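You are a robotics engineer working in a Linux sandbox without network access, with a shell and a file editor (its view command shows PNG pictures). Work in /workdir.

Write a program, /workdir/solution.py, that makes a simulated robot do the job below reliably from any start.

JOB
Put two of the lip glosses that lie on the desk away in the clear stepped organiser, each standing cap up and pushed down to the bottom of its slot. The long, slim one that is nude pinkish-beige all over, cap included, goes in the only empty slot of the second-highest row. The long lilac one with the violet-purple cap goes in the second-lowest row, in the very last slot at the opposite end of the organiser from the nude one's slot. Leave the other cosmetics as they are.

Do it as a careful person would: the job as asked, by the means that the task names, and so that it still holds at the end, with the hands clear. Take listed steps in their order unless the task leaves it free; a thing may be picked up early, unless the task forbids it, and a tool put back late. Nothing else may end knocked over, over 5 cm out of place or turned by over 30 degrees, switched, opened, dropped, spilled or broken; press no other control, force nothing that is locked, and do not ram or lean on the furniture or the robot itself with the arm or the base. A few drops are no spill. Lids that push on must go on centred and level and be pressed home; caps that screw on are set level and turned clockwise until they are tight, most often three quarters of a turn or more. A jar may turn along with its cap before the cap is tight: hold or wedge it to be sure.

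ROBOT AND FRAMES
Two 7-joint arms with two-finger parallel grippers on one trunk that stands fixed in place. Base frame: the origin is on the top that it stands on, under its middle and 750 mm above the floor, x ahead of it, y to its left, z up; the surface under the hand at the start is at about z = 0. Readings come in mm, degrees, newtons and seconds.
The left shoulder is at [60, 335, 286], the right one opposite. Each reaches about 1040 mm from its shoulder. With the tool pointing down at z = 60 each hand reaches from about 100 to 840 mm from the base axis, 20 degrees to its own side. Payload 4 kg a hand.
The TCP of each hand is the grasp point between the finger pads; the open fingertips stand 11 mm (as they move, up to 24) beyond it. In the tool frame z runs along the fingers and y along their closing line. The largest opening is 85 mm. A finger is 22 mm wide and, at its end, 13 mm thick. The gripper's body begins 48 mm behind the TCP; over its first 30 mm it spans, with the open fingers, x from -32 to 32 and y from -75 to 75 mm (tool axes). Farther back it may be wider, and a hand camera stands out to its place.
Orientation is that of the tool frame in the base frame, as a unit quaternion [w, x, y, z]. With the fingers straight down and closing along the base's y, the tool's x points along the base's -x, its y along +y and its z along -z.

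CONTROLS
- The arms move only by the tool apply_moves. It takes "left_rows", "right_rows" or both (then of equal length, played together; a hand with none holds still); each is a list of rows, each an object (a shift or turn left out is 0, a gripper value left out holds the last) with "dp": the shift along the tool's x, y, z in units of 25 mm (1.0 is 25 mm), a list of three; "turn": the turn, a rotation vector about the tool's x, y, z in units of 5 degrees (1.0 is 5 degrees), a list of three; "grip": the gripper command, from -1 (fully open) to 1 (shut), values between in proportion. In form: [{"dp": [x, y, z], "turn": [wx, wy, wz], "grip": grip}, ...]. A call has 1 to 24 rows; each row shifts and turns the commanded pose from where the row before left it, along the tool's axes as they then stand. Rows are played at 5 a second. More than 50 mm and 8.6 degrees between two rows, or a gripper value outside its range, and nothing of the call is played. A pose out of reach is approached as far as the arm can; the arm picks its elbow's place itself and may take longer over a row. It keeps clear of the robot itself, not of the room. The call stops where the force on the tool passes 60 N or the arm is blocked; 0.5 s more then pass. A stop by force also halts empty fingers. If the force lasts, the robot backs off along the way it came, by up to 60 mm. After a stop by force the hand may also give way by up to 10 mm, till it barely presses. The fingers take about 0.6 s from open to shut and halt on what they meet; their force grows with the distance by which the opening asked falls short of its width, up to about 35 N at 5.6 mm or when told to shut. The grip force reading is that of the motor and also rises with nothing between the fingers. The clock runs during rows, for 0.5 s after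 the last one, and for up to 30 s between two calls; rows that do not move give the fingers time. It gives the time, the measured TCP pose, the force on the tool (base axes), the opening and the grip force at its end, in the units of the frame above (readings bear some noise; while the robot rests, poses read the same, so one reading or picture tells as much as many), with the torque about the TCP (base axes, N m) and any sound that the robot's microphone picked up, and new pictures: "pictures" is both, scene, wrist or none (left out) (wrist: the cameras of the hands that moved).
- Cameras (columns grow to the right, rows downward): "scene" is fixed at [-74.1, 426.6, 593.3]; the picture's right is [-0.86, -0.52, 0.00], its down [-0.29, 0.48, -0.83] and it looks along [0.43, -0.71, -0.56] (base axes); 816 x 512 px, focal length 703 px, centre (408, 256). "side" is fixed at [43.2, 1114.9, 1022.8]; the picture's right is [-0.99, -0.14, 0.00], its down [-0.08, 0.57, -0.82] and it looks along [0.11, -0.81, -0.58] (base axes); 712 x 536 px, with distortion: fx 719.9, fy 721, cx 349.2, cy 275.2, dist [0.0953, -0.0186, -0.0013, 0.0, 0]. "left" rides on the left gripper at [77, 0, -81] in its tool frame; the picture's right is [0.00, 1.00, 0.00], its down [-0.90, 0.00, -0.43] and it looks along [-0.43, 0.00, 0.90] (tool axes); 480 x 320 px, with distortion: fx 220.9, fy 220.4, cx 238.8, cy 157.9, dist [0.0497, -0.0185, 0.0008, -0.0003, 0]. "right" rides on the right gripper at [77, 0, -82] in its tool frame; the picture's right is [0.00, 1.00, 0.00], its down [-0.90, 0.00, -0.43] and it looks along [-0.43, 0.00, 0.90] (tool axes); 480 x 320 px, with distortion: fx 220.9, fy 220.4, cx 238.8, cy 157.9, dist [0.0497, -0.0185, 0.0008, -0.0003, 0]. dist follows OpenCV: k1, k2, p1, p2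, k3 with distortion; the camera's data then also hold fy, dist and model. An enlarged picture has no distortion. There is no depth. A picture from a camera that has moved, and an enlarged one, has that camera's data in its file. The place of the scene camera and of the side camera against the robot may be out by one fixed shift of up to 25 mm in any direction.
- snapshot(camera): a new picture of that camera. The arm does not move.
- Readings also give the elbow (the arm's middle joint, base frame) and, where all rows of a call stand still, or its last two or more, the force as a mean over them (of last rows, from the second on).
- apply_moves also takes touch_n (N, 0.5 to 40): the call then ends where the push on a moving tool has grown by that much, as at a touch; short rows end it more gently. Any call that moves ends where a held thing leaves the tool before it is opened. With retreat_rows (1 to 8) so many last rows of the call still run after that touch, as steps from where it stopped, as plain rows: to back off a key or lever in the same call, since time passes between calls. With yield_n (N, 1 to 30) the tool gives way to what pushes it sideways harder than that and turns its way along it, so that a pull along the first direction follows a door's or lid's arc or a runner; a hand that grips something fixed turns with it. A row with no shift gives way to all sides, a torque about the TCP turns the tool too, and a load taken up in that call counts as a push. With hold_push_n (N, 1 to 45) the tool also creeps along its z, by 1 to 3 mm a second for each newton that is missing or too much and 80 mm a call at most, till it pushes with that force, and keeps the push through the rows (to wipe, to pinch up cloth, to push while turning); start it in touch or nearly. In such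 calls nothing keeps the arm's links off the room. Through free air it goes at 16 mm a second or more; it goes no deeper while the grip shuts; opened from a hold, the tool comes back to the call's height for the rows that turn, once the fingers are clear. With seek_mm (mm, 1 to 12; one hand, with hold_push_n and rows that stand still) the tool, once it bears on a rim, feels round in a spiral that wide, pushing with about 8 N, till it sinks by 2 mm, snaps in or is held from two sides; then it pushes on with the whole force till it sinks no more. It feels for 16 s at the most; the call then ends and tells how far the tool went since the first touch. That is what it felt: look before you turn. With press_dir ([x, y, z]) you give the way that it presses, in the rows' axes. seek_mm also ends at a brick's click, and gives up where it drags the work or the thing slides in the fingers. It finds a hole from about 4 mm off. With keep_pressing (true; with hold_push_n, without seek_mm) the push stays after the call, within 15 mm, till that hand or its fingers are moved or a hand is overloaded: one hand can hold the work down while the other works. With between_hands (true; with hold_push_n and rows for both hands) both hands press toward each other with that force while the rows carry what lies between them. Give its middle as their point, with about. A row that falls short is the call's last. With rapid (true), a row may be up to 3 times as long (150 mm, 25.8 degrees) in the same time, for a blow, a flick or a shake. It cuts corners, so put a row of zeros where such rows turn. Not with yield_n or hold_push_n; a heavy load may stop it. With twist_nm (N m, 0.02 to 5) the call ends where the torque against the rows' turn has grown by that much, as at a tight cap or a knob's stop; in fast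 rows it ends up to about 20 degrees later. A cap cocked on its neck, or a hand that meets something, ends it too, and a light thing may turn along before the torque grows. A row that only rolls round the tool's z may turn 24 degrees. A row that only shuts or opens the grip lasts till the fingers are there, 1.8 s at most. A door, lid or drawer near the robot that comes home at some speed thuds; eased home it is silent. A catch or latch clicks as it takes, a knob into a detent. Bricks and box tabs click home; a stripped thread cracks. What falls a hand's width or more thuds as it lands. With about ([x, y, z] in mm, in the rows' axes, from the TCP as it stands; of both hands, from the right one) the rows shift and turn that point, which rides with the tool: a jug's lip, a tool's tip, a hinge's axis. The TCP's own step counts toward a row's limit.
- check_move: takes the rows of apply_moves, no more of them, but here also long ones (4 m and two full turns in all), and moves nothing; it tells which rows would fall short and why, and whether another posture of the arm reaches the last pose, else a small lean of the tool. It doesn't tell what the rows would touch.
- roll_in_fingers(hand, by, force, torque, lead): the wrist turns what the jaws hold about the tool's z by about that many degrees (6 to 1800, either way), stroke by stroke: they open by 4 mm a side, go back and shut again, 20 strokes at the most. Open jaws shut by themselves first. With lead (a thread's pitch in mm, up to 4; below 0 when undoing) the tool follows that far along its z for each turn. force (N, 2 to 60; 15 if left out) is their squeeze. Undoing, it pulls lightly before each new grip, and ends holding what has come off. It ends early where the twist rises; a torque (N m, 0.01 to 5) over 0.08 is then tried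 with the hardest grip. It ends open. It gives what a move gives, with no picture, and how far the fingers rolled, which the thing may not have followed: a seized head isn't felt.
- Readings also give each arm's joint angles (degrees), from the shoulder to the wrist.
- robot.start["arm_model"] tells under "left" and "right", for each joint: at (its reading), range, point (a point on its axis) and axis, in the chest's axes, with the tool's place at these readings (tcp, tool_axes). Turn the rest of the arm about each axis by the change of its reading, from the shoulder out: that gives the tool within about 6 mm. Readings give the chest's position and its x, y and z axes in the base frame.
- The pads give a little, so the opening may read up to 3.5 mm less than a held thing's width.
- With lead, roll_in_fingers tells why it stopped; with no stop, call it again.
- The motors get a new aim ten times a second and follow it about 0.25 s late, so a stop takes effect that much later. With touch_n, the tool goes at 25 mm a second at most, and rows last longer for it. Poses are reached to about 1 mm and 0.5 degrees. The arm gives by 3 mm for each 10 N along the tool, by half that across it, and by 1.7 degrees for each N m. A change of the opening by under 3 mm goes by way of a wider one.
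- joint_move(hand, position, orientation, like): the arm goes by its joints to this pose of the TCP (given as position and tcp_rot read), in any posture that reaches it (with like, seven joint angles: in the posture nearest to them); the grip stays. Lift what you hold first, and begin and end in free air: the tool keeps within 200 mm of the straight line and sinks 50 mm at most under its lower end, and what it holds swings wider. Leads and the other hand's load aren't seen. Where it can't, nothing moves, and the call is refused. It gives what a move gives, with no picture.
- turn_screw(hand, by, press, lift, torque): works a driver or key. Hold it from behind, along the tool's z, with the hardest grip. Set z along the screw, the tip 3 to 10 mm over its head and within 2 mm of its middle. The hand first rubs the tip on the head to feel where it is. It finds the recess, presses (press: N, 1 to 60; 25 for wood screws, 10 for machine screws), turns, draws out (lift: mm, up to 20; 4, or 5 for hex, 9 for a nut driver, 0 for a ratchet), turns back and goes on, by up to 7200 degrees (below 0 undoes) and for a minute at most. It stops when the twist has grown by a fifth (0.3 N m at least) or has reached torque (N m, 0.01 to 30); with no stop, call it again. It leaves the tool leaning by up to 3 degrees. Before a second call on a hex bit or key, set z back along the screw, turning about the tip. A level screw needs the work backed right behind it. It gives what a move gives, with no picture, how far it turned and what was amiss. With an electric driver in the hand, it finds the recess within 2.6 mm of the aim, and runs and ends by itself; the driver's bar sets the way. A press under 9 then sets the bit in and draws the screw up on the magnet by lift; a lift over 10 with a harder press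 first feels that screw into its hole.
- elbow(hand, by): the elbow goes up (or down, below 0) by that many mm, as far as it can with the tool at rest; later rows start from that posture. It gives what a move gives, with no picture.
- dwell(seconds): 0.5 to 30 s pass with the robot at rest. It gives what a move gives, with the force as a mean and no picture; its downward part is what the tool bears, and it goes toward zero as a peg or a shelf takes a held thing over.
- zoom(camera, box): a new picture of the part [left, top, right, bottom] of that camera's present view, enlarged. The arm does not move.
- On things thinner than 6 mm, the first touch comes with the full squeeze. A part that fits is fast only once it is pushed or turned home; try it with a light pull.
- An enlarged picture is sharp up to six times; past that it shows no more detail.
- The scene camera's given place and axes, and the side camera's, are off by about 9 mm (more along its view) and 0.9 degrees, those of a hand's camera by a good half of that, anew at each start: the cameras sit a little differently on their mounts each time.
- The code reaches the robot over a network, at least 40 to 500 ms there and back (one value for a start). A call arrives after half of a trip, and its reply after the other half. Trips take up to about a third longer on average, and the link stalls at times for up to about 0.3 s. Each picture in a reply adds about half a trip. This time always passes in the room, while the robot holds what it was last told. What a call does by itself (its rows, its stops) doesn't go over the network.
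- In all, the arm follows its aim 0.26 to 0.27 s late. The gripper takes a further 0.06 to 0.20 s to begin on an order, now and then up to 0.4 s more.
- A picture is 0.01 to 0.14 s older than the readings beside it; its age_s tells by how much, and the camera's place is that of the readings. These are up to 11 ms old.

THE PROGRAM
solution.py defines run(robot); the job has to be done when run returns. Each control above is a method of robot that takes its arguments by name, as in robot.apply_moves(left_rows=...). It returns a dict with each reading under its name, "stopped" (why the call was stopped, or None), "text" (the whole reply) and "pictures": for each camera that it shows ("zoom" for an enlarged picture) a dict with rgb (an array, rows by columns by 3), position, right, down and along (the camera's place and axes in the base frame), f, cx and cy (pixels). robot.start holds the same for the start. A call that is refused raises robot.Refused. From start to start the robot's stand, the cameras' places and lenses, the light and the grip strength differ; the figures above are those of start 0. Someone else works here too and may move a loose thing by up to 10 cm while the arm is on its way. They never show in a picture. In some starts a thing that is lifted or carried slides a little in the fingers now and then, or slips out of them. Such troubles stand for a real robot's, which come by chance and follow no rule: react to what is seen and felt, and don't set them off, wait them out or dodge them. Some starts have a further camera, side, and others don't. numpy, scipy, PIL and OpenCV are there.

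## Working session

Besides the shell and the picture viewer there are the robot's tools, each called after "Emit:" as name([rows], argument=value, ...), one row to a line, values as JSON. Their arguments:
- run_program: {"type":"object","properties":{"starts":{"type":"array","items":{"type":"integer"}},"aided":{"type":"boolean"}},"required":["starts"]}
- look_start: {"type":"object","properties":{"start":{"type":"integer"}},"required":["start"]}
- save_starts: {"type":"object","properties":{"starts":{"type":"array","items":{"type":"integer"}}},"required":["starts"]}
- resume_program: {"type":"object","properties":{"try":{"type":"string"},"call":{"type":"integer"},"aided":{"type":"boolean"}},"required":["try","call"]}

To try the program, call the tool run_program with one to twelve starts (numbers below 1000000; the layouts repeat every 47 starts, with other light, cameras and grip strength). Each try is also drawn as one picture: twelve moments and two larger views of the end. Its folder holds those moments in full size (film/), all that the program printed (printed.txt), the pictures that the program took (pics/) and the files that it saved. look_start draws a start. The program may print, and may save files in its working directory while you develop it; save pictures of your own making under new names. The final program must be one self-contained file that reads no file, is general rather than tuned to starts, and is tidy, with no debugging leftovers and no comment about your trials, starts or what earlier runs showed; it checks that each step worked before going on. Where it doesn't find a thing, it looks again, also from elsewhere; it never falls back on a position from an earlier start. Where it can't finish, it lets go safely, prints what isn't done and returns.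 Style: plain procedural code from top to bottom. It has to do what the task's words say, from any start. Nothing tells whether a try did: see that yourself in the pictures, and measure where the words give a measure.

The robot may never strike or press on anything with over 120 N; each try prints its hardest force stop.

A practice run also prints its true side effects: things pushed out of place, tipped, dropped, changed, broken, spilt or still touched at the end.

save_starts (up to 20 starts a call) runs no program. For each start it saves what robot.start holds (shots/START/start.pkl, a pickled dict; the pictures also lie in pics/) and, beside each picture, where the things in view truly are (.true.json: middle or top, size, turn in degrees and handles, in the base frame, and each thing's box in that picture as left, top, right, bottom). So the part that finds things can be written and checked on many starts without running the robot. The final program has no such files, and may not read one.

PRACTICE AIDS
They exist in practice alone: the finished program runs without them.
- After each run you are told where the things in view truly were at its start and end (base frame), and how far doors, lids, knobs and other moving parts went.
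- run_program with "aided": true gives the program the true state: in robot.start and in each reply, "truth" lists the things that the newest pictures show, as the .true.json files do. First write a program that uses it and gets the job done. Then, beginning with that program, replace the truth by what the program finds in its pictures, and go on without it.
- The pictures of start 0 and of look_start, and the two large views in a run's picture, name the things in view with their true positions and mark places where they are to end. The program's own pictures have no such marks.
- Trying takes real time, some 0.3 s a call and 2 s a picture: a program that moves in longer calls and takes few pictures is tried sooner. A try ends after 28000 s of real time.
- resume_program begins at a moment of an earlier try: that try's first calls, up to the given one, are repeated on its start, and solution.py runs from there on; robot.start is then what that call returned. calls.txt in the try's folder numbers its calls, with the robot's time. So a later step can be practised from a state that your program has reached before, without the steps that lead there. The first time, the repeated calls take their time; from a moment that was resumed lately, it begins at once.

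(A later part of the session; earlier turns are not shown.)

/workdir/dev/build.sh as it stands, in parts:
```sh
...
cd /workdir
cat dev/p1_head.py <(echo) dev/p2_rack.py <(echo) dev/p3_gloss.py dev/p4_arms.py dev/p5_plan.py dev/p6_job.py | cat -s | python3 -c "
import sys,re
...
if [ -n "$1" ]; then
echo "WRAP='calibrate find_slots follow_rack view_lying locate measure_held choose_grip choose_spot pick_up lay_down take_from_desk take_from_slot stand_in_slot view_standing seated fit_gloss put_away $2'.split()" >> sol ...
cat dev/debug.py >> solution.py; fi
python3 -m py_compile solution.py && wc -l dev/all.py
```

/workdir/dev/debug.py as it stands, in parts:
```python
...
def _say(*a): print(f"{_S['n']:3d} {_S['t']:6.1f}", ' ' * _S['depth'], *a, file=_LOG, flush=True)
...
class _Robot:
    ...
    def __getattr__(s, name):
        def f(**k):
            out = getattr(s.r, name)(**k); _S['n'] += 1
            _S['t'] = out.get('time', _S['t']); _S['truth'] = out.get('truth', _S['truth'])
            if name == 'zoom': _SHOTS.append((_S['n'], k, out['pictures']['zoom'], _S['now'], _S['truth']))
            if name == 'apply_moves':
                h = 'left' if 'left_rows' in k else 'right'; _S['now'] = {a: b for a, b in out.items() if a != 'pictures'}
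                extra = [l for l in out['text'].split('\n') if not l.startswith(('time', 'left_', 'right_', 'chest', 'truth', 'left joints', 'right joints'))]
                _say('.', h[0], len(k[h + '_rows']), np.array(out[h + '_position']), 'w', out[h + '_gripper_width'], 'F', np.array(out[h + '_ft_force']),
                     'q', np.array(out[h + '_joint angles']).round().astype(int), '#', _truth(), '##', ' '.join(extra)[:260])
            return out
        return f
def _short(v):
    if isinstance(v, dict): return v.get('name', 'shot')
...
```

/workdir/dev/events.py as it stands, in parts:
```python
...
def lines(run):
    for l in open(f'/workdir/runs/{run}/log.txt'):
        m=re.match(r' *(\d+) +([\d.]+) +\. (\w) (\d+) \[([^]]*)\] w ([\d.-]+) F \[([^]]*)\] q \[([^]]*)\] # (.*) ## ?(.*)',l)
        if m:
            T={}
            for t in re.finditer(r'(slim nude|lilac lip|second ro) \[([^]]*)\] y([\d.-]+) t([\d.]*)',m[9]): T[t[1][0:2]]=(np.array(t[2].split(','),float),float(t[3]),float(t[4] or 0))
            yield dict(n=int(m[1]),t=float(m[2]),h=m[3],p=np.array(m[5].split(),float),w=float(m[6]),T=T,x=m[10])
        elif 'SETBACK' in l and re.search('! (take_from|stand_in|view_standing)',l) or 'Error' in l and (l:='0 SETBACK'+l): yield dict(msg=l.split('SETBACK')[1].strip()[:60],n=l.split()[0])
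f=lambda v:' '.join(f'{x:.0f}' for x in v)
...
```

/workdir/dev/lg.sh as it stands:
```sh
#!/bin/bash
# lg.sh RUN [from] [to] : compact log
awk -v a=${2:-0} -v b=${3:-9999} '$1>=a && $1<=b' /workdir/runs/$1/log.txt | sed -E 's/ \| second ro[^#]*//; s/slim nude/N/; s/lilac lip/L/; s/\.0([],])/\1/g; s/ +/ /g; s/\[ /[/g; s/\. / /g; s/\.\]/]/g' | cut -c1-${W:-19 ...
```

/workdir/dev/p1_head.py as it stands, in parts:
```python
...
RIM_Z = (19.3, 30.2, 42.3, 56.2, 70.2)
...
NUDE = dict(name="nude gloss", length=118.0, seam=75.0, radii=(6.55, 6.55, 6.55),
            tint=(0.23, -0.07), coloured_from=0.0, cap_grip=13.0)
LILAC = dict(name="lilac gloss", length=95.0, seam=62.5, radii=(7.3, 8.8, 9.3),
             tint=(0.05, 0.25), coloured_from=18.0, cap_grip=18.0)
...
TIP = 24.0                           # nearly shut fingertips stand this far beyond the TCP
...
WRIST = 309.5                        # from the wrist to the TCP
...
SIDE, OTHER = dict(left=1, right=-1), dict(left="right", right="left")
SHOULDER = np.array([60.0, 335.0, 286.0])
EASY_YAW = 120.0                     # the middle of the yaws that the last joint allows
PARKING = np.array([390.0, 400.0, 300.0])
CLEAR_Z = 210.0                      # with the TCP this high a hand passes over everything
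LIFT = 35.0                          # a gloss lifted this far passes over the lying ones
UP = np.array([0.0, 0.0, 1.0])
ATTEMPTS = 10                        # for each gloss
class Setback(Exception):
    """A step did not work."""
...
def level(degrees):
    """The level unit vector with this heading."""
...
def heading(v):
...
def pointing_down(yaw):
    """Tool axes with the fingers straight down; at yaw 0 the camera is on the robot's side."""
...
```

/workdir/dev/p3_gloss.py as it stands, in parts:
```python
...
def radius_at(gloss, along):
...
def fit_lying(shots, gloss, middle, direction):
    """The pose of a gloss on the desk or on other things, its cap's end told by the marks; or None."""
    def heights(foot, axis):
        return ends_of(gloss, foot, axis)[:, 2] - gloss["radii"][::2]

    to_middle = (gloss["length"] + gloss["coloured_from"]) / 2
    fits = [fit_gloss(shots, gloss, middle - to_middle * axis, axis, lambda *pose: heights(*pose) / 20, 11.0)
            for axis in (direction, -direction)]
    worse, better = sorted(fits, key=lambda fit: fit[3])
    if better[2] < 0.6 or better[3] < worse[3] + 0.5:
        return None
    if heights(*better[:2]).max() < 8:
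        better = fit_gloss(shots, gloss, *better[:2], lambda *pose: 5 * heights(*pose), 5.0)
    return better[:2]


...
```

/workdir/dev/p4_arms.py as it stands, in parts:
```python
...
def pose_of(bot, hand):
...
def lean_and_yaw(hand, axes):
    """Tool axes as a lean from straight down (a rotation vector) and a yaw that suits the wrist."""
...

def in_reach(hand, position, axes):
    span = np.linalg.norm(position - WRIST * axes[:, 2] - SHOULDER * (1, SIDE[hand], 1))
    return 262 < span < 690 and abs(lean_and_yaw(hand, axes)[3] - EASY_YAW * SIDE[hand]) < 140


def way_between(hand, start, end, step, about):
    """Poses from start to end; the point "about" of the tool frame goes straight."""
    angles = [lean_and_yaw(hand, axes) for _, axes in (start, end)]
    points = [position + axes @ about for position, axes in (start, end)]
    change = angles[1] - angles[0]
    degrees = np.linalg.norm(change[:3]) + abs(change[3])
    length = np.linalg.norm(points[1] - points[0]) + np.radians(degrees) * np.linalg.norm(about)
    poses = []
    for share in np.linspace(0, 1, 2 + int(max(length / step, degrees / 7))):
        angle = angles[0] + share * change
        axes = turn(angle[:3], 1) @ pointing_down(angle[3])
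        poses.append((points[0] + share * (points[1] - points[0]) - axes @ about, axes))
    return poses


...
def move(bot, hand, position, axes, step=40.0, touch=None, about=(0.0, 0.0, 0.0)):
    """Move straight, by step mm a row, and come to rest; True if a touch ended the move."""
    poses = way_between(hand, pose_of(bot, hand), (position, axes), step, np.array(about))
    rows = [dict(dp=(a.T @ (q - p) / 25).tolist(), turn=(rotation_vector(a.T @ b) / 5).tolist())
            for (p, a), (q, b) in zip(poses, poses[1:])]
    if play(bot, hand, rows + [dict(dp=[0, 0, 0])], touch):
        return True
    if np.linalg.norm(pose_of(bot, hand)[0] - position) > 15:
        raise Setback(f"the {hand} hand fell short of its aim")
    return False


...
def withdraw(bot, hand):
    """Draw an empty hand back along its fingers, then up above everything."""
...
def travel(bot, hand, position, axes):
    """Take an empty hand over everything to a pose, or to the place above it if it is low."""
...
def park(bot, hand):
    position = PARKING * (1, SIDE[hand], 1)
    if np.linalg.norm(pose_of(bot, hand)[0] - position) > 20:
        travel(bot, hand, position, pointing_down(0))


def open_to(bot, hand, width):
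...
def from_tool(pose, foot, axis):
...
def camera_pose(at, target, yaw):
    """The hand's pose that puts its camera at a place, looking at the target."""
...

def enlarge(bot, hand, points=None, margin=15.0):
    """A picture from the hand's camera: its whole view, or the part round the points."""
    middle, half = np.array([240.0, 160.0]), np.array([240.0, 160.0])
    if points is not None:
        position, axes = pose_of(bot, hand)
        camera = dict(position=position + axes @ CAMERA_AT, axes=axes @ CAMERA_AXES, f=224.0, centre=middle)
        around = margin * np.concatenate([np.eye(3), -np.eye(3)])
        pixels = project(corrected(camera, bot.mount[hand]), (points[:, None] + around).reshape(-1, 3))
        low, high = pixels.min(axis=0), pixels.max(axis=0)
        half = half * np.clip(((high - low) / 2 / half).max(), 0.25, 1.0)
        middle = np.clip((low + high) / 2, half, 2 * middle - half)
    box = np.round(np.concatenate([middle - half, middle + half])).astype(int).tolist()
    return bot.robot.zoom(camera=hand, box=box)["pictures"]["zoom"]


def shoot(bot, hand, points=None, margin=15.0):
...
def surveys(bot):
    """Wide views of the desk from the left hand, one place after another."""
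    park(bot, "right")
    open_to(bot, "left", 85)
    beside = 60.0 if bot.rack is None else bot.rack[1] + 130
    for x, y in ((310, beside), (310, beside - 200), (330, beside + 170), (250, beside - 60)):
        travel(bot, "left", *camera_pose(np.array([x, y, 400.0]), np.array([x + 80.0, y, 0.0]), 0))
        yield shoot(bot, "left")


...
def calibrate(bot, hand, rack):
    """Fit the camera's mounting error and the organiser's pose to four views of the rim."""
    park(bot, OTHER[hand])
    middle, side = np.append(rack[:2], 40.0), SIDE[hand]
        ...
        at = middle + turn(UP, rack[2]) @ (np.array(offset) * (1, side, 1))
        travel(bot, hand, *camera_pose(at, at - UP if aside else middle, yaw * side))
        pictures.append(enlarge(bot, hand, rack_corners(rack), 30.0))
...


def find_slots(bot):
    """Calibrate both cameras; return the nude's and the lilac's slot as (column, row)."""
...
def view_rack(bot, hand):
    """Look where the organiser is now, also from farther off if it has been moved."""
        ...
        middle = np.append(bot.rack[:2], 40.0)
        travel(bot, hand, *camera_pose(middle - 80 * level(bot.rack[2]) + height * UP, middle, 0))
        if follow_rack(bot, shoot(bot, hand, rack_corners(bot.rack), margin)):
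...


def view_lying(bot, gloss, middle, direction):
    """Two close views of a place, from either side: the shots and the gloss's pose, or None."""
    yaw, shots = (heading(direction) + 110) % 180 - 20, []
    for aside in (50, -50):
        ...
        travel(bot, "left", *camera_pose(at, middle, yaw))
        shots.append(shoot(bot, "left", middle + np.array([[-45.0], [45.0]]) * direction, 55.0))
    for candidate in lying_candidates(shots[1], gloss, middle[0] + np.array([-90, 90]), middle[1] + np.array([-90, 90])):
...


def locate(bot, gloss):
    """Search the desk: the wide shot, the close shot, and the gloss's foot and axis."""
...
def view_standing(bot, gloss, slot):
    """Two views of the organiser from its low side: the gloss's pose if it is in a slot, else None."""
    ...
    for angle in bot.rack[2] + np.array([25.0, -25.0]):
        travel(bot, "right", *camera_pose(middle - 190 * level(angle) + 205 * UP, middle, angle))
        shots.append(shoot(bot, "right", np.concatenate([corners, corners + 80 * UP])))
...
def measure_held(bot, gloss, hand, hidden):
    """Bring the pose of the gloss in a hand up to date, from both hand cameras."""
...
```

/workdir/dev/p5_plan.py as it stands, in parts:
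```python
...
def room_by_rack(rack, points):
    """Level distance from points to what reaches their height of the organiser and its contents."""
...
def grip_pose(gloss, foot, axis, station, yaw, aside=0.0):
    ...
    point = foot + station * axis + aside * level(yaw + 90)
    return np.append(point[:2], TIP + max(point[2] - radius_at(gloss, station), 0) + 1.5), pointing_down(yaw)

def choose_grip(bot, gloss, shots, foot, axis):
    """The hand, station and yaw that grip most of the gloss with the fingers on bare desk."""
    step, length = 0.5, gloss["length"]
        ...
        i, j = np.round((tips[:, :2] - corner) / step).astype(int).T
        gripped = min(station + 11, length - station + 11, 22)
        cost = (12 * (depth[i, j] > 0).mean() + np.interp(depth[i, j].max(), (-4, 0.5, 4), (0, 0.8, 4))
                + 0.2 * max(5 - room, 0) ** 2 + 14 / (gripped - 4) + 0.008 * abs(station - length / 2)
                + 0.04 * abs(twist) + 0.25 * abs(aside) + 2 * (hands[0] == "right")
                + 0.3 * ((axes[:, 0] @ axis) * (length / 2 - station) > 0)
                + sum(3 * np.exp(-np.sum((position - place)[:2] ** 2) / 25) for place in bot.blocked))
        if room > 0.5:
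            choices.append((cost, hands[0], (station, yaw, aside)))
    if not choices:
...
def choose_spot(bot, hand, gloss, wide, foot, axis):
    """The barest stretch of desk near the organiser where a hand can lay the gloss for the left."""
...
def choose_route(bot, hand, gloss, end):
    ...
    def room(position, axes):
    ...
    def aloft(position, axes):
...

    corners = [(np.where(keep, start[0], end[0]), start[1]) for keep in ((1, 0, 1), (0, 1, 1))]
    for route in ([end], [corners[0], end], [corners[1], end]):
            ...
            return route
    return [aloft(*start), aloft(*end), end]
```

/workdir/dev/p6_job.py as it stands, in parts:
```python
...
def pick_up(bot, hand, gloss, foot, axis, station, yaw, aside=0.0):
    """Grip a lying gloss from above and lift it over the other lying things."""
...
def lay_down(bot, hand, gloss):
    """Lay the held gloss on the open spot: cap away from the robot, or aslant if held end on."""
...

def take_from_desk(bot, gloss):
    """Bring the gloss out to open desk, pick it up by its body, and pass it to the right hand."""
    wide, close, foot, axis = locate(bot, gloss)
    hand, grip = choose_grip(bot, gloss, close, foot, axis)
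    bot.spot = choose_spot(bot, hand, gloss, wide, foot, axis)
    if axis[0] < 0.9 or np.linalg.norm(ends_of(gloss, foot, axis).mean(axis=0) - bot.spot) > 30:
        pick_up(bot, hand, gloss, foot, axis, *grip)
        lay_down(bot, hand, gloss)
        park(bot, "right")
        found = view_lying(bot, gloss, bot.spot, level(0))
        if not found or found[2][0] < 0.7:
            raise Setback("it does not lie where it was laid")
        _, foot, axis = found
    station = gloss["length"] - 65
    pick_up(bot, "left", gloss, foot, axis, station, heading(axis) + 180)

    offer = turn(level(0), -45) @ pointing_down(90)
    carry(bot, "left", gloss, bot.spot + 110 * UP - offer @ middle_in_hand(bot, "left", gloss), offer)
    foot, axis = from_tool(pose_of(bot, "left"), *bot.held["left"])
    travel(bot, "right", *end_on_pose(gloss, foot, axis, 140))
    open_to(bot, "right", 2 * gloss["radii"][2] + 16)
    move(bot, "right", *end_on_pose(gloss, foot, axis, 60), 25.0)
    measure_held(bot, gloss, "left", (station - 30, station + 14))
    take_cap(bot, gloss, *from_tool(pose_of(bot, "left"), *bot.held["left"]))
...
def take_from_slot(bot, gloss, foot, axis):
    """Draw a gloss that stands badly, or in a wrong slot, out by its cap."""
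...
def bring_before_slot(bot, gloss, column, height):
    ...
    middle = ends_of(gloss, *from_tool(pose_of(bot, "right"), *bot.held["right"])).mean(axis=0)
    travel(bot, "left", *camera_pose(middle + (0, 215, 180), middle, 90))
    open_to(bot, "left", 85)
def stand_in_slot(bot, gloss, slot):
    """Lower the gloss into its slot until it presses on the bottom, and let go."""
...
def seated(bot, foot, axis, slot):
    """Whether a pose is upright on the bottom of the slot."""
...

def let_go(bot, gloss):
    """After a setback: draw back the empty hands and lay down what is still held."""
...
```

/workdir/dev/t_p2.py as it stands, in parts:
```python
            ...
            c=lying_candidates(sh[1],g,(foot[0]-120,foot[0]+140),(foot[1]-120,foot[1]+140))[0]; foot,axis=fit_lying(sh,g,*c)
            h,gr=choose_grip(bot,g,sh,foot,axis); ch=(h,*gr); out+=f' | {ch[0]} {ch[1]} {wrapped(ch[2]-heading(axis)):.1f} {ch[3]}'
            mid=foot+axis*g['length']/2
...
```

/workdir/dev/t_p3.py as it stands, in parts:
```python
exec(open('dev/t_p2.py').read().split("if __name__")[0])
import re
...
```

```bash
cd /workdir && W=300 dev/lg.sh 010_start12 178 184 | sed -E 's/# N[^|]*\|//'; W=300 dev/lg.sh 010_start10 214 220 | sed -E 's/# N[^|]*\|//';  W=300 dev/lg.sh 010_start10 263 267 | sed -E 's/# N[^|]*\|//'; cat dev/p2_rack.py
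```

```text
178 374.9  l 9 [413.7 188.3 59 ] w 21.7 F [-0.2 -1.1 0 ] q [17 33 -6 118 7 30 -26]  L [419, 188, 8] y89.0 t89## 
179 376.8  l 6 [411.6 189.1 47.4] w 21.7 F [-0.8 0.4 0 ] q [17 34 -6 119 7 27 -26]  L [419, 188, 8] y89.0 t89## 
180 378.7  l 6 [412.7 190 33.9] w 21.7 F [-0.3 0.1 -0.1] q [17 36 -6 119 7 25 -26]  L [419, 188, 8] y89.0 t89## 
181 380.2  l 2 [414.2 190 39.9] w 0.0 F [-0.3 0.7 1.1] q [17 35 -6 119 7 26 -26]  L [421, 187, 8] y89.0 t89## stopped in row 2 (left hand): the held thing left the tool; the commanded pose is now the measured one
181 380.2 ! pick_up SETBACK stopped in row 2 (left hand): the held thing left the tool; the commanded pose is now the measured one
181 380.2 ! take_from_desk SETBACK stopped in row 2 (left hand): the held thing left the tool; the commanded pose is now the measured one
182 381.5  l 1 [414.2 190 39.6] w 24.6 F [-0.1 1.3 1.7] q [17 35 -6 119 7 26 -26]  L [420, 178, 8] y90.0 t89## 
183 383.4  l 6 [414.9 190 89.2] w 24.6 F [-0.2 0.3 -0.8] q [16 28 -7 117 6 34 -25]  L [420, 178, 8] y90.0 t89## 
184 385.1  l 5 [414 189.1 212.3] w 24.6 F [-0.5 0.4 -0.9] q [14 16 -9 107 3 57 -22]  L [420, 178, 8] y90.0 t89## 
214 403.2  l 8 [370.2 322.9 59.5] w 21.8 F [-0.3 -0.2 -0.1] q [-16 29 -22 130 26 24 -29]  L [378, 323, 8] y-91.0 t89## 
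215 405.0  l 6 [371.4 322.9 46 ] w 21.8 F [-0.1 0.2 -0.4] q [-14 31 -19 131 28 22 -31]  L [378, 323, 8] y-91.0 t89## 
216 406.5  l 5 [370.7 322.9 33.9] w 21.8 F [-0.2 0 -0.2] q [-12 33 -18 131 29 20 -32]  L [378, 323, 8] y-91.0 t89## 
217 407.7  l 2 [371.5 323.1 34.3] w 14.2 F [0.1 -0.8 0.6] q [-12 33 -17 131 29 20 -32]  L [377, 323, 8] y-88.0 t89## 
218 408.9  l 5 [370.6 323.2 49.4] w 0.0 F [0.2 0.9 -0.4] q [-14 31 -20 130 27 23 -30]  L [378, 358, 8] y-91.0 t89## stopped in row 4 (left hand): the held thing left the tool; the commanded pose is now the measured one
218 408.9 ! pick_up SETBACK it slipped out of the fingers
218 408.9 ! take_from_desk SETBACK it slipped out of the fingers
219 409.9  l 1 [370.7 323.3 49.5] w 24.8 F [-1.4 0.2 -0.2] q [-14 31 -20 130 27 23 -30]  L [378, 366, 8] y-91.0 t89## 
220 411.6  l 6 [370.8 323 99.2] w 24.8 F [0.1 0.7 0.1] q [-20 24 -27 127 20 33 -24]  L [378, 366, 8] y-91.0 t89## 
263 495.7  l 5 [373.1 302.3 45.2] w 22.5 F [-0.2 0.2 -0.1] q [-4 31 -13 130 20 21 -25]  L [379, 302, 8] y-91.0 t89## 
264 497.3  l 5 [373.2 301.7 33.5] w 22.5 F [0.1 0.2 0 ] q [-4 33 -12 130 20 19 -25]  L [379, 302, 8] y-91.0 t89## 
265 498.5  l 2 [373.2 301.7 34.4] w 13.5 F [-0.6 0.3 2.6] q [-5 33 -12 130 20 19 -25]  L [379, 302, 8] y-90.0 t89## 
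266 499.6  l 5 [373 302.1 42.8] w 0.0 F [-0.3 0.2 0 ] q [-6 31 -14 130 20 20 -25]  L [381, 306, 8] y-98.0 t89## stopped in row 3 (left hand): the held thing left the tool; the commanded pose is now the measured one
266 499.6 ! pick_up SETBACK it slipped out of the fingers
266 499.6 ! take_from_desk SETBACK it slipped out of the fingers
267 500.5  l 1 [372.9 302.4 42.1] w 25.1 F [0.1 0.1 -0.5] q [-6 32 -14 130 20 20 -25]  L [381, 306, 8] y-98.0 t89## 
# ---------------------------------------------------------------- the organiser
# Its pose, "rack", is x, y and the heading from its low side to its high side.

BAR_PLACES = (0.2, 0.4, 0.6, 0.8)


def rim_point(rack, column, row):
    """Points of the rim, counted in slots from the low left corner."""
    column, row = np.broadcast_arrays(np.asarray(column, float), np.asarray(row, float))
    return (np.array([rack[0], rack[1], 0.0])
            + (column[..., None] - COLUMNS / 2) * PITCH * level(rack[2] - 90)
            + (row[..., None] - ROWS / 2) * PITCH * level(rack[2])
            + np.interp(row, range(ROWS + 1), RIM_Z)[..., None] * UP)


def slot_floor(rack, column, row):
    return np.append(rim_point(rack, column + 0.5, row + 0.5)[:2], FLOOR_Z[row])


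def in_rack_axes(rack, points):
    """Distances from the organiser's middle: along its rows, and toward its high side."""
    offset = points - np.array([rack[0], rack[1], 0.0])
    return offset @ level(rack[2] - 90), offset @ level(rack[2])


def rim_samples(fractions, rows):
    """Places on the rim's bars of the lowest rows: column, row, and 1 on a bar along a row."""
    return np.array([(c, r + k, 0) for c in range(COLUMNS + 1) for r in range(rows) for k in fractions]
                    + [(c + k, r, 1) for c in range(COLUMNS) for r in range(rows + 1) for k in fractions])


def rack_candidates(shot, middle, reach, headings):
    """Poses near middle at which the rim of the two open rows lies on thin bright lines."""
    step, border = 1.5, 66
    span = np.array(reach) + border * step
    bars = rim_samples((0.25, 0.5, 0.75), 2)
    smooth = cv2.GaussianBlur(shot["light"], (0, 0), shot["f"] / 500)
    curvature = {}
    for row in np.unique(bars[:, 1]):
        grid = floor_grid((middle[0] - span[0], middle[0] + span[0]),
                          (middle[1] - span[1], middle[1] + span[1]), step,
                          np.interp(row, range(ROWS + 1), RIM_Z))
        light = sample(smooth, project(shot, grid))
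        curvature[row] = [np.nan_to_num(gaussian_filter(light, 1.0, order=order))
                          for order in ((2, 0), (1, 1), (0, 2))]
    size = np.array(grid.shape[:2]) - 2 * border
    best, best_heading = np.zeros(size), np.zeros(size)
    for angle in headings:
        c, s = level(angle)[:2]
        offsets = np.round(rim_point((0, 0, angle), bars[:, 0], bars[:, 1])[:, :2] / step).astype(int) + border
        score = np.zeros(size, np.float32)
        for row, (xx, xy, yy) in curvature.items():
            along_heading = c * c * xx + 2 * c * s * xy + s * s * yy
            along_rows = xx + yy - along_heading
            across, along = (along_heading, along_rows) if row % 1 == 0 else (along_rows, along_heading)
            line = np.clip(-across - np.abs(along), 0, 0.015)
            for i, j in offsets[bars[:, 1] == row]:
                score += line[i:i + size[0], j:j + size[1]]
        best_heading[score > best] = angle
        best = np.maximum(best, score)
    poses = []
    for _ in range(4):
        i, j = np.unravel_index(best.argmax(), best.shape)
        poses.append(np.append(grid[i + border, j + border, :2], best_heading[i, j]))
        best[max(i - 8, 0):i + 9, max(j - 8, 0):j + 9] = 0
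    return poses


def trace_rim(shot, rack, reach):
    """Where the picture shows the rim's bars, within reach of where the pose puts them."""
    bars = rim_samples(BAR_PLACES, ROWS)
    points = rim_point(rack, bars[:, 0], bars[:, 1])
    pixels = project(shot, points)
    ahead = rim_point(rack, bars[:, 0] + 0.01 * bars[:, 2], bars[:, 1] + 0.01 * (1 - bars[:, 2]))
    along = unit(project(shot, ahead) - pixels)
    across = along[:, ::-1] * (1, -1)
    scale = shot["f"] / np.linalg.norm(points - shot["position"], axis=1)
    offsets = np.arange(-reach - 1.6, reach + 1.61, 0.1)
    profile = np.mean([sample(shot["light"], pixels[:, None] + scale[:, None, None]
                              * (offsets[:, None] * across[:, None] + k * along[:, None]))
                       for k in (-1.6, -0.8, 0.0, 0.8, 1.6)], axis=0)
    profile = gaussian_filter1d(profile, 3.5, axis=1, mode="nearest")
    ridge = np.nan_to_num(profile[:, 16:-16] - np.maximum(profile[:, :-32], profile[:, 32:]))
    seen = ridge.max(axis=1) > 0.05
    found = pixels + across * (offsets[16:-16][ridge.argmax(axis=1)] * scale)[:, None]
    return bars[seen], found[seen], (across / scale[:, None])[seen]


def rim_misfit(shot, rack, trace):
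    bars, found, across = trace
    return ((project(shot, rim_point(rack, bars[:, 0], bars[:, 1])) - found) * across).sum(axis=1)


def rim_share(shot, rack):
    """The share of the two open rows' rim that the picture shows where the pose puts it."""
    trace = trace_rim(shot, rack, 2.0)
    good = (np.abs(rim_misfit(shot, rack, trace)) < 0.6) & (trace[0][:, 1] <= 2)
    return good.sum() / len(rim_samples(BAR_PLACES, 2))


def fit_rim(shots, rack, traces, free_mount):
    """Refine the organiser's pose, and the camera's mounting error if it is free, on the rim."""
    stiffness = np.array([0.05] * 3 + [0.5] * 3) if free_mount else np.full(6, 100.0)
    x = np.concatenate([np.zeros(6), rack])

    def misfit(x):
        return np.concatenate([rim_misfit(corrected(shot, x[:6]), x[6:], trace)
                               for shot, trace in zip(shots, traces)] + [x[:6] * stiffness, (x[6:] - rack) / 100])

    for reach in (4.0, 2.5, 1.5, 1.5):
        x = least_squares(misfit, x, loss="soft_l1" if reach > 3 else "cauchy", f_scale=reach / 6, max_nfev=30).x
        traces = [trace_rim(corrected(shot, x[:6]), x[6:], reach) for shot in shots]
    return x[:6], x[6:], min(rim_share(corrected(shot, x[:6]), x[6:]) for shot in shots)


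def find_rack(shot, middle, reach, headings, free_mount):
    """The best pose of the organiser in one shot, the rim's share, and the rim as traced."""
    fits = [fit_rim([shot], pose, [trace_rim(shot, pose, 4.0)], free_mount)
            for pose in rack_candidates(shot, middle, reach, headings)]
    mount, rack, share = max(fits, key=lambda fit: fit[2])
    return rack, share, trace_rim(corrected(shot, mount), rack, 1.5)


def slot_colour(shots, rack, column, row):
    """How coloured the middle of a slot looks in the least hidden view; near 0 when empty."""
    around = np.array([[0, 0, 0], [3, 0, 0], [-3, 0, 0], [0, 3, 0], [0, -3, 0]])
    points = slot_floor(rack, column, row) + np.arange(8, 50, 2)[:, None, None] * UP + around
    return min(np.nan_to_num(np.linalg.norm(sample(shot["tint"], project(shot, points)), axis=2), nan=1.0).mean()
               for shot in shots)
```

```bash
cd /workdir && python3 - <<'EOF'
def edit(path, pairs):
    s=open(path).read()
    for a,b in pairs:
        assert s.count(a)==1,(path,a,s.count(a))
        s=s.replace(a,b)
    open(path,'w').write(s)
def between(path,a,b):
    s=open(path).read(); i=s.index(a); return s[i:s.index(b,i)] if b else s[i:]

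edit('dev/p1_head.py',[
("PARKING = np.array([390.0, 400.0, 300.0])\n","""EASY_POSTURE = [-45.0, 40.0, -75.0, 105.0, 25.0, 70.0, 60.0]       # joint angles with the elbow out
WRIST_LIMIT = 525.0                  # the wall behind the desk keeps the wrists short of this x
PARKING = np.array([390.0, 400.0, 300.0])
""")])
edit('dev/p3_gloss.py',[("if better[2] < 0.6 or better[3] < worse[3] + 0.5:","if better[2] < 0.6 or better[3] < max(worse[3] + 0.5, 2.6):")])
p='dev/p4_arms.py'
edit(p,[
(between(p,"def in_reach","def way_between"),'''def wrist_of(position, axes):
    return position - WRIST * axes[:, 2]


def in_reach(hand, position, axes):
    wrist = wrist_of(position, axes)
    return (262 < np.linalg.norm(wrist - SHOULDER * (1, SIDE[hand], 1)) < 690 and wrist[0] < WRIST_LIMIT
            and abs(lean_and_yaw(hand, axes)[3] - EASY_YAW * SIDE[hand]) < 140)


'''),
("""    poses = way_between(hand, pose_of(bot, hand), (position, axes), step, np.array(about))
""","""    if wrist_of(position, axes)[0] > max(WRIST_LIMIT, wrist_of(*pose_of(bot, hand))[0]) + 10:
        raise Setback("the wall is in the way")
    poses = way_between(hand, pose_of(bot, hand), (position, axes), step, np.array(about))
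"""),
("        travel(bot, hand, position, pointing_down(0))\n","""        travel(bot, hand, position, pointing_down(30 * SIDE[hand]))


def mend_posture(bot, hand):
    \"\"\"Swing an elbow back out that has gone over to the inner side, where the last joint runs out.\"\"\"
    angles = bot.now[hand + "_joint angles"]
    if angles[1] * np.sin(np.radians(angles[2])) > 0:
        position, axes = pose_of(bot, hand)
        position[2] = max(position[2], PARKING[2])
        move(bot, hand, position, axes, 25.0)
        orientation = np.roll(Rotation.from_matrix(axes).as_quat(), 1)
        bot.now = bot.robot.joint_move(hand=hand, position=position.tolist(), orientation=orientation.tolist(),
                                       like=EASY_POSTURE)
"""),
("def enlarge(",'''def aim_camera(bot, hand, at, target, yaw):
    """Take the hand's camera to a place, or as near to it as the wall allows, looking at the target."""
    while wrist_of(*camera_pose(at, target, yaw))[0] > WRIST_LIMIT:
        at = at - 5 * level(0)
    travel(bot, hand, *camera_pose(at, target, yaw))


def enlarge('''),
('travel(bot, "left", *camera_pose(np.array([x, y, 400.0]), np.array([x + 80.0, y, 0.0]), 0))','aim_camera(bot, "left", np.array([x, y, 400.0]), np.array([x + 80.0, y, 0.0]), 0)'),
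('travel(bot, hand, *camera_pose(at, at - UP if aside else middle, yaw * side))','aim_camera(bot, hand, at, at * (1, 1, 0) if aside else middle, yaw * side)'),
('travel(bot, hand, *camera_pose(middle - 80 * level(bot.rack[2]) + height * UP, middle, 0))','aim_camera(bot, hand, middle - 80 * level(bot.rack[2]) + height * UP, middle, 0)'),
('travel(bot, "right", *camera_pose(middle - 190 * level(angle) + 205 * UP, middle, angle))','aim_camera(bot, "right", middle - 190 * level(angle) + 205 * UP, middle, angle)'),
(between(p,"    yaw, shots = (heading(direction) + 110)","        shots.append(shoot(bot, \"left\", middle +"),'''    def places(yaw):
        return [np.append(middle[:2], 325.0) + aside * level(heading(direction) + 120) - 10 * level(yaw)
                for aside in (50, -50)]

    def awkwardness(yaw):
        return (abs(level(yaw) @ direction) + max(yaw - 110, 0) / 30
                + 3 * sum(not in_reach("left", *camera_pose(at, middle, yaw)) for at in places(yaw)))

    yaw, shots = min(range(-15, 180, 5), key=awkwardness), []
    for at in places(yaw):
        aim_camera(bot, "left", at, middle, yaw)
'''),
])
p='dev/p5_plan.py'
edit(p,[
("TIP + max(point[2] - radius_at(gloss, station), 0) + 1.5)","TIP + max(point[2] - radius_at(gloss, station) - 2, 0) + 1.5)"),
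('''"""The hand, station and yaw that grip most of the gloss with the fingers on bare desk."""''',
 '''"""A firm grip with the fingers on bare desk: the hand, the grip, and whether it can offer the cap."""'''),
("""        gripped = min(station + 11, length - station + 11, 22)
""","""        gripped = min(station + 11, length - station + 11, 22)
        offers_cap = hands[0] == "left" and flip and 63 <= length - station <= 68
"""),
("""                + 0.3 * ((axes[:, 0] @ axis) * (length / 2 - station) > 0)
""","""                + 0.3 * ((axes[:, 0] @ axis) * (length / 2 - station) > 0) - offers_cap
"""),
("(station, yaw, aside)))","(station, yaw, aside), offers_cap))"),
(between(p,"    corners = [(np.where(keep","    return [aloft(*start)"),'''    corners = [(start[0] + share * np.array(way) * (end[0] - start[0]), start[1])
               for share in (1.0, 0.7, 0.5, 0.35) for way in ((0, 1, 0), (1, 0, 0))]
    least = min(room(*start) - 1, room(*end) - 1, 15)
    for route in [[end]] + [[corner, end] for corner in corners]:
        way = [pose for a, b in zip([start] + route, route) for pose in way_between(hand, a, b, 10.0, line[6])]
        if all(room(*pose) >= least for pose in way) and all(in_reach(hand, *pose) for pose in route[:-1]):
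            return route
'''),
])
p='dev/p6_job.py'
edit(p,[
(between(p,"def take_from_desk","    offer = turn"),'''def take_from_desk(bot, gloss):
    """Pick the gloss up by its body with the left hand, first bringing it out to open desk if need be."""
    wide, close, foot, axis = locate(bot, gloss)
    hand, grip, offers_cap = choose_grip(bot, gloss, close, foot, axis)
    bot.spot = choose_spot(bot, hand, gloss, wide, foot, axis)
    if not offers_cap:
        pick_up(bot, hand, gloss, foot, axis, *grip)
        lay_down(bot, hand, gloss)
        park(bot, "right")
        found = view_lying(bot, gloss, bot.spot, level(0))
        if not found:
            raise Setback("it does not lie where it was laid")
        close, foot, axis = found
        hand, grip, offers_cap = choose_grip(bot, gloss, close, foot, axis)
    if not offers_cap:
        raise Setback("its body cannot be gripped where it was laid")
    pick_up(bot, "left", gloss, foot, axis, *grip)


def pass_over(bot, gloss):
    """The left hand offers the cap over the open spot; the right hand takes it and the left draws back."""
'''),
('''    measure_held(bot, gloss, "left", (station - 30, station + 14))''','''    measure_held(bot, gloss, "left", (gloss["length"] - 95, gloss["length"] - 51))'''),
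('travel(bot, "left", *camera_pose(middle + (0, 215, 180), middle, 90))','aim_camera(bot, "left", middle + (0, 215, 180), middle, 90)'),
(between(p,"def let_go",None),'''def recover(bot, gloss):
    """After a setback: draw back the empty hands and lay down what is still held."""
    if len(bot.held) == 2:
        open_to(bot, "right", 2 * gloss["radii"][2] + 16)
    for hand in SIDE:
        if hand not in bot.held:
            if bot.now[hand + "_gripper_width"] < 6:
                open_to(bot, hand, 2 * gloss["radii"][2] + 6)
            withdraw(bot, hand)
            mend_posture(bot, hand)
    for hand in list(bot.held):
        park(bot, OTHER[hand])
        foot, axis = from_tool(pose_of(bot, hand), *bot.held[hand])
        if room_by_rack(bot.rack, foot) < 0:
            position, axes = pose_of(bot, hand)
            move(bot, hand, position + (RIM_Z[-1] - foot[2]) * UP, axes, 6.0)
        mend_posture(bot, hand)
        lay_down(bot, hand, gloss)


def put_away(bot, gloss, slot):
    """Work on one gloss until it is seen seated in its slot; False if that does not come about."""
    bot.blocked = []
    for attempt in range(ATTEMPTS + 1):
        try:
            recover(bot, gloss)
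            standing = view_standing(bot, gloss, slot) if attempt else view_rack(bot, "left")
            if standing and seated(bot, *standing, slot):
                return True
            if attempt == ATTEMPTS:
                break
            if standing:
                take_from_slot(bot, gloss, *standing)
            else:
                take_from_desk(bot, gloss)
                pass_over(bot, gloss)
            stand_in_slot(bot, gloss, slot)
        except (Setback, bot.robot.Refused) as setback:
            print(f"Setback with the {gloss['name']}: {setback}")
    return False


def clear_hands(bot):
    """Set down whatever a hand still holds right below it, and park both hands."""
    for hand in SIDE:
        try:
            if hand in bot.held:
                position, axes = pose_of(bot, hand)
                move(bot, hand, np.append(position[:2], TIP), axes, 5.0, touch=3)
                open_to(bot, hand, bot.now[hand + "_gripper_width"] + 8)
            mend_posture(bot, hand)
            park(bot, hand)
        except (Setback, bot.robot.Refused) as setback:
            print(f"The {hand} hand is not parked: {setback}")


def run(robot):
    bot = SimpleNamespace(robot=robot, now=robot.start, rack=None, spot=None, blocked=[], held={},
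                          mount=dict(left=np.zeros(6), right=np.zeros(6)), grey=dict(left=(0, 0), right=(0, 0)))
    try:
        slots = find_slots(bot)
    except (Setback, robot.Refused) as setback:
        print(f"Not done: neither gloss is put away; {setback}.")
        clear_hands(bot)
        return
    for gloss, slot in zip((NUDE, LILAC), slots):
        done = put_away(bot, gloss, slot)
        print(f"The {gloss['name']} stands in its slot." if done else f"Not done: the {gloss['name']} is not in its slot.")
        clear_hands(bot)
'''),
])
s=open('dev/build.sh').read().replace("take_from_desk take_from_slot","take_from_desk pass_over take_from_slot"); open('dev/build.sh','w').write(s)
s=open('dev/events.py').read().replace("take_from|stand_in|view_standing","take_from|stand_in|view_standing|pass_over"); open('dev/events.py','w').write(s)
s=open('dev/t_p2.py').read().replace("h,gr=choose_grip(bot,g,sh,foot,axis)","h,gr,oc=choose_grip(bot,g,sh,foot,axis)").replace("{ch[3]}'","{ch[3]} {oc}'"); open('dev/t_p2.py','w').write(s)
s=open('dev/debug.py').read().replace("            return out\n        return f\n","            if name == 'joint_move': _say('JOINT_MOVE', np.round(out[k['hand'] + '_joint angles']))\n            return out\n        return f\n"); open('dev/debug.py','w').write(s)
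EOF
dev/build.sh debug && python3 dev/t_p2.py 010_start{7,8,9,10,11,12}
```

```text
1129 dev/all.py
010_start7 | left -3.0 -4.0 0 0 | left 21.0 0.0 -1.8 0
010_start8 | left -3.0 -4.0 0 0 | left 27.0 0.0 -1.8 0
010_start9 | left -3.0 -4.0 0 0 | left 25.0 0.0 -1.8 0
010_start10 | left -3.0 -4.0 0 0 | left 13.0 0.0 -1.8 0
010_start11 | left -3.0 -4.0 0 0 | left 13.0 0.0 -1.8 0
010_start12 | left -3.0 -4.0 0 0 | left 31.0 0.0 -1.8 0
```

```bash
cd /workdir && sed -i 's/position + (RIM_Z\[-1\] - foot\[2\]) \* UP, axes, 6.0)/position + max(RIM_Z[-1] - foot[2], 0) * UP, axes, 6.0)/' dev/p6_job.py && dev/build.sh debug
```

```text
1129 dev/all.py
```

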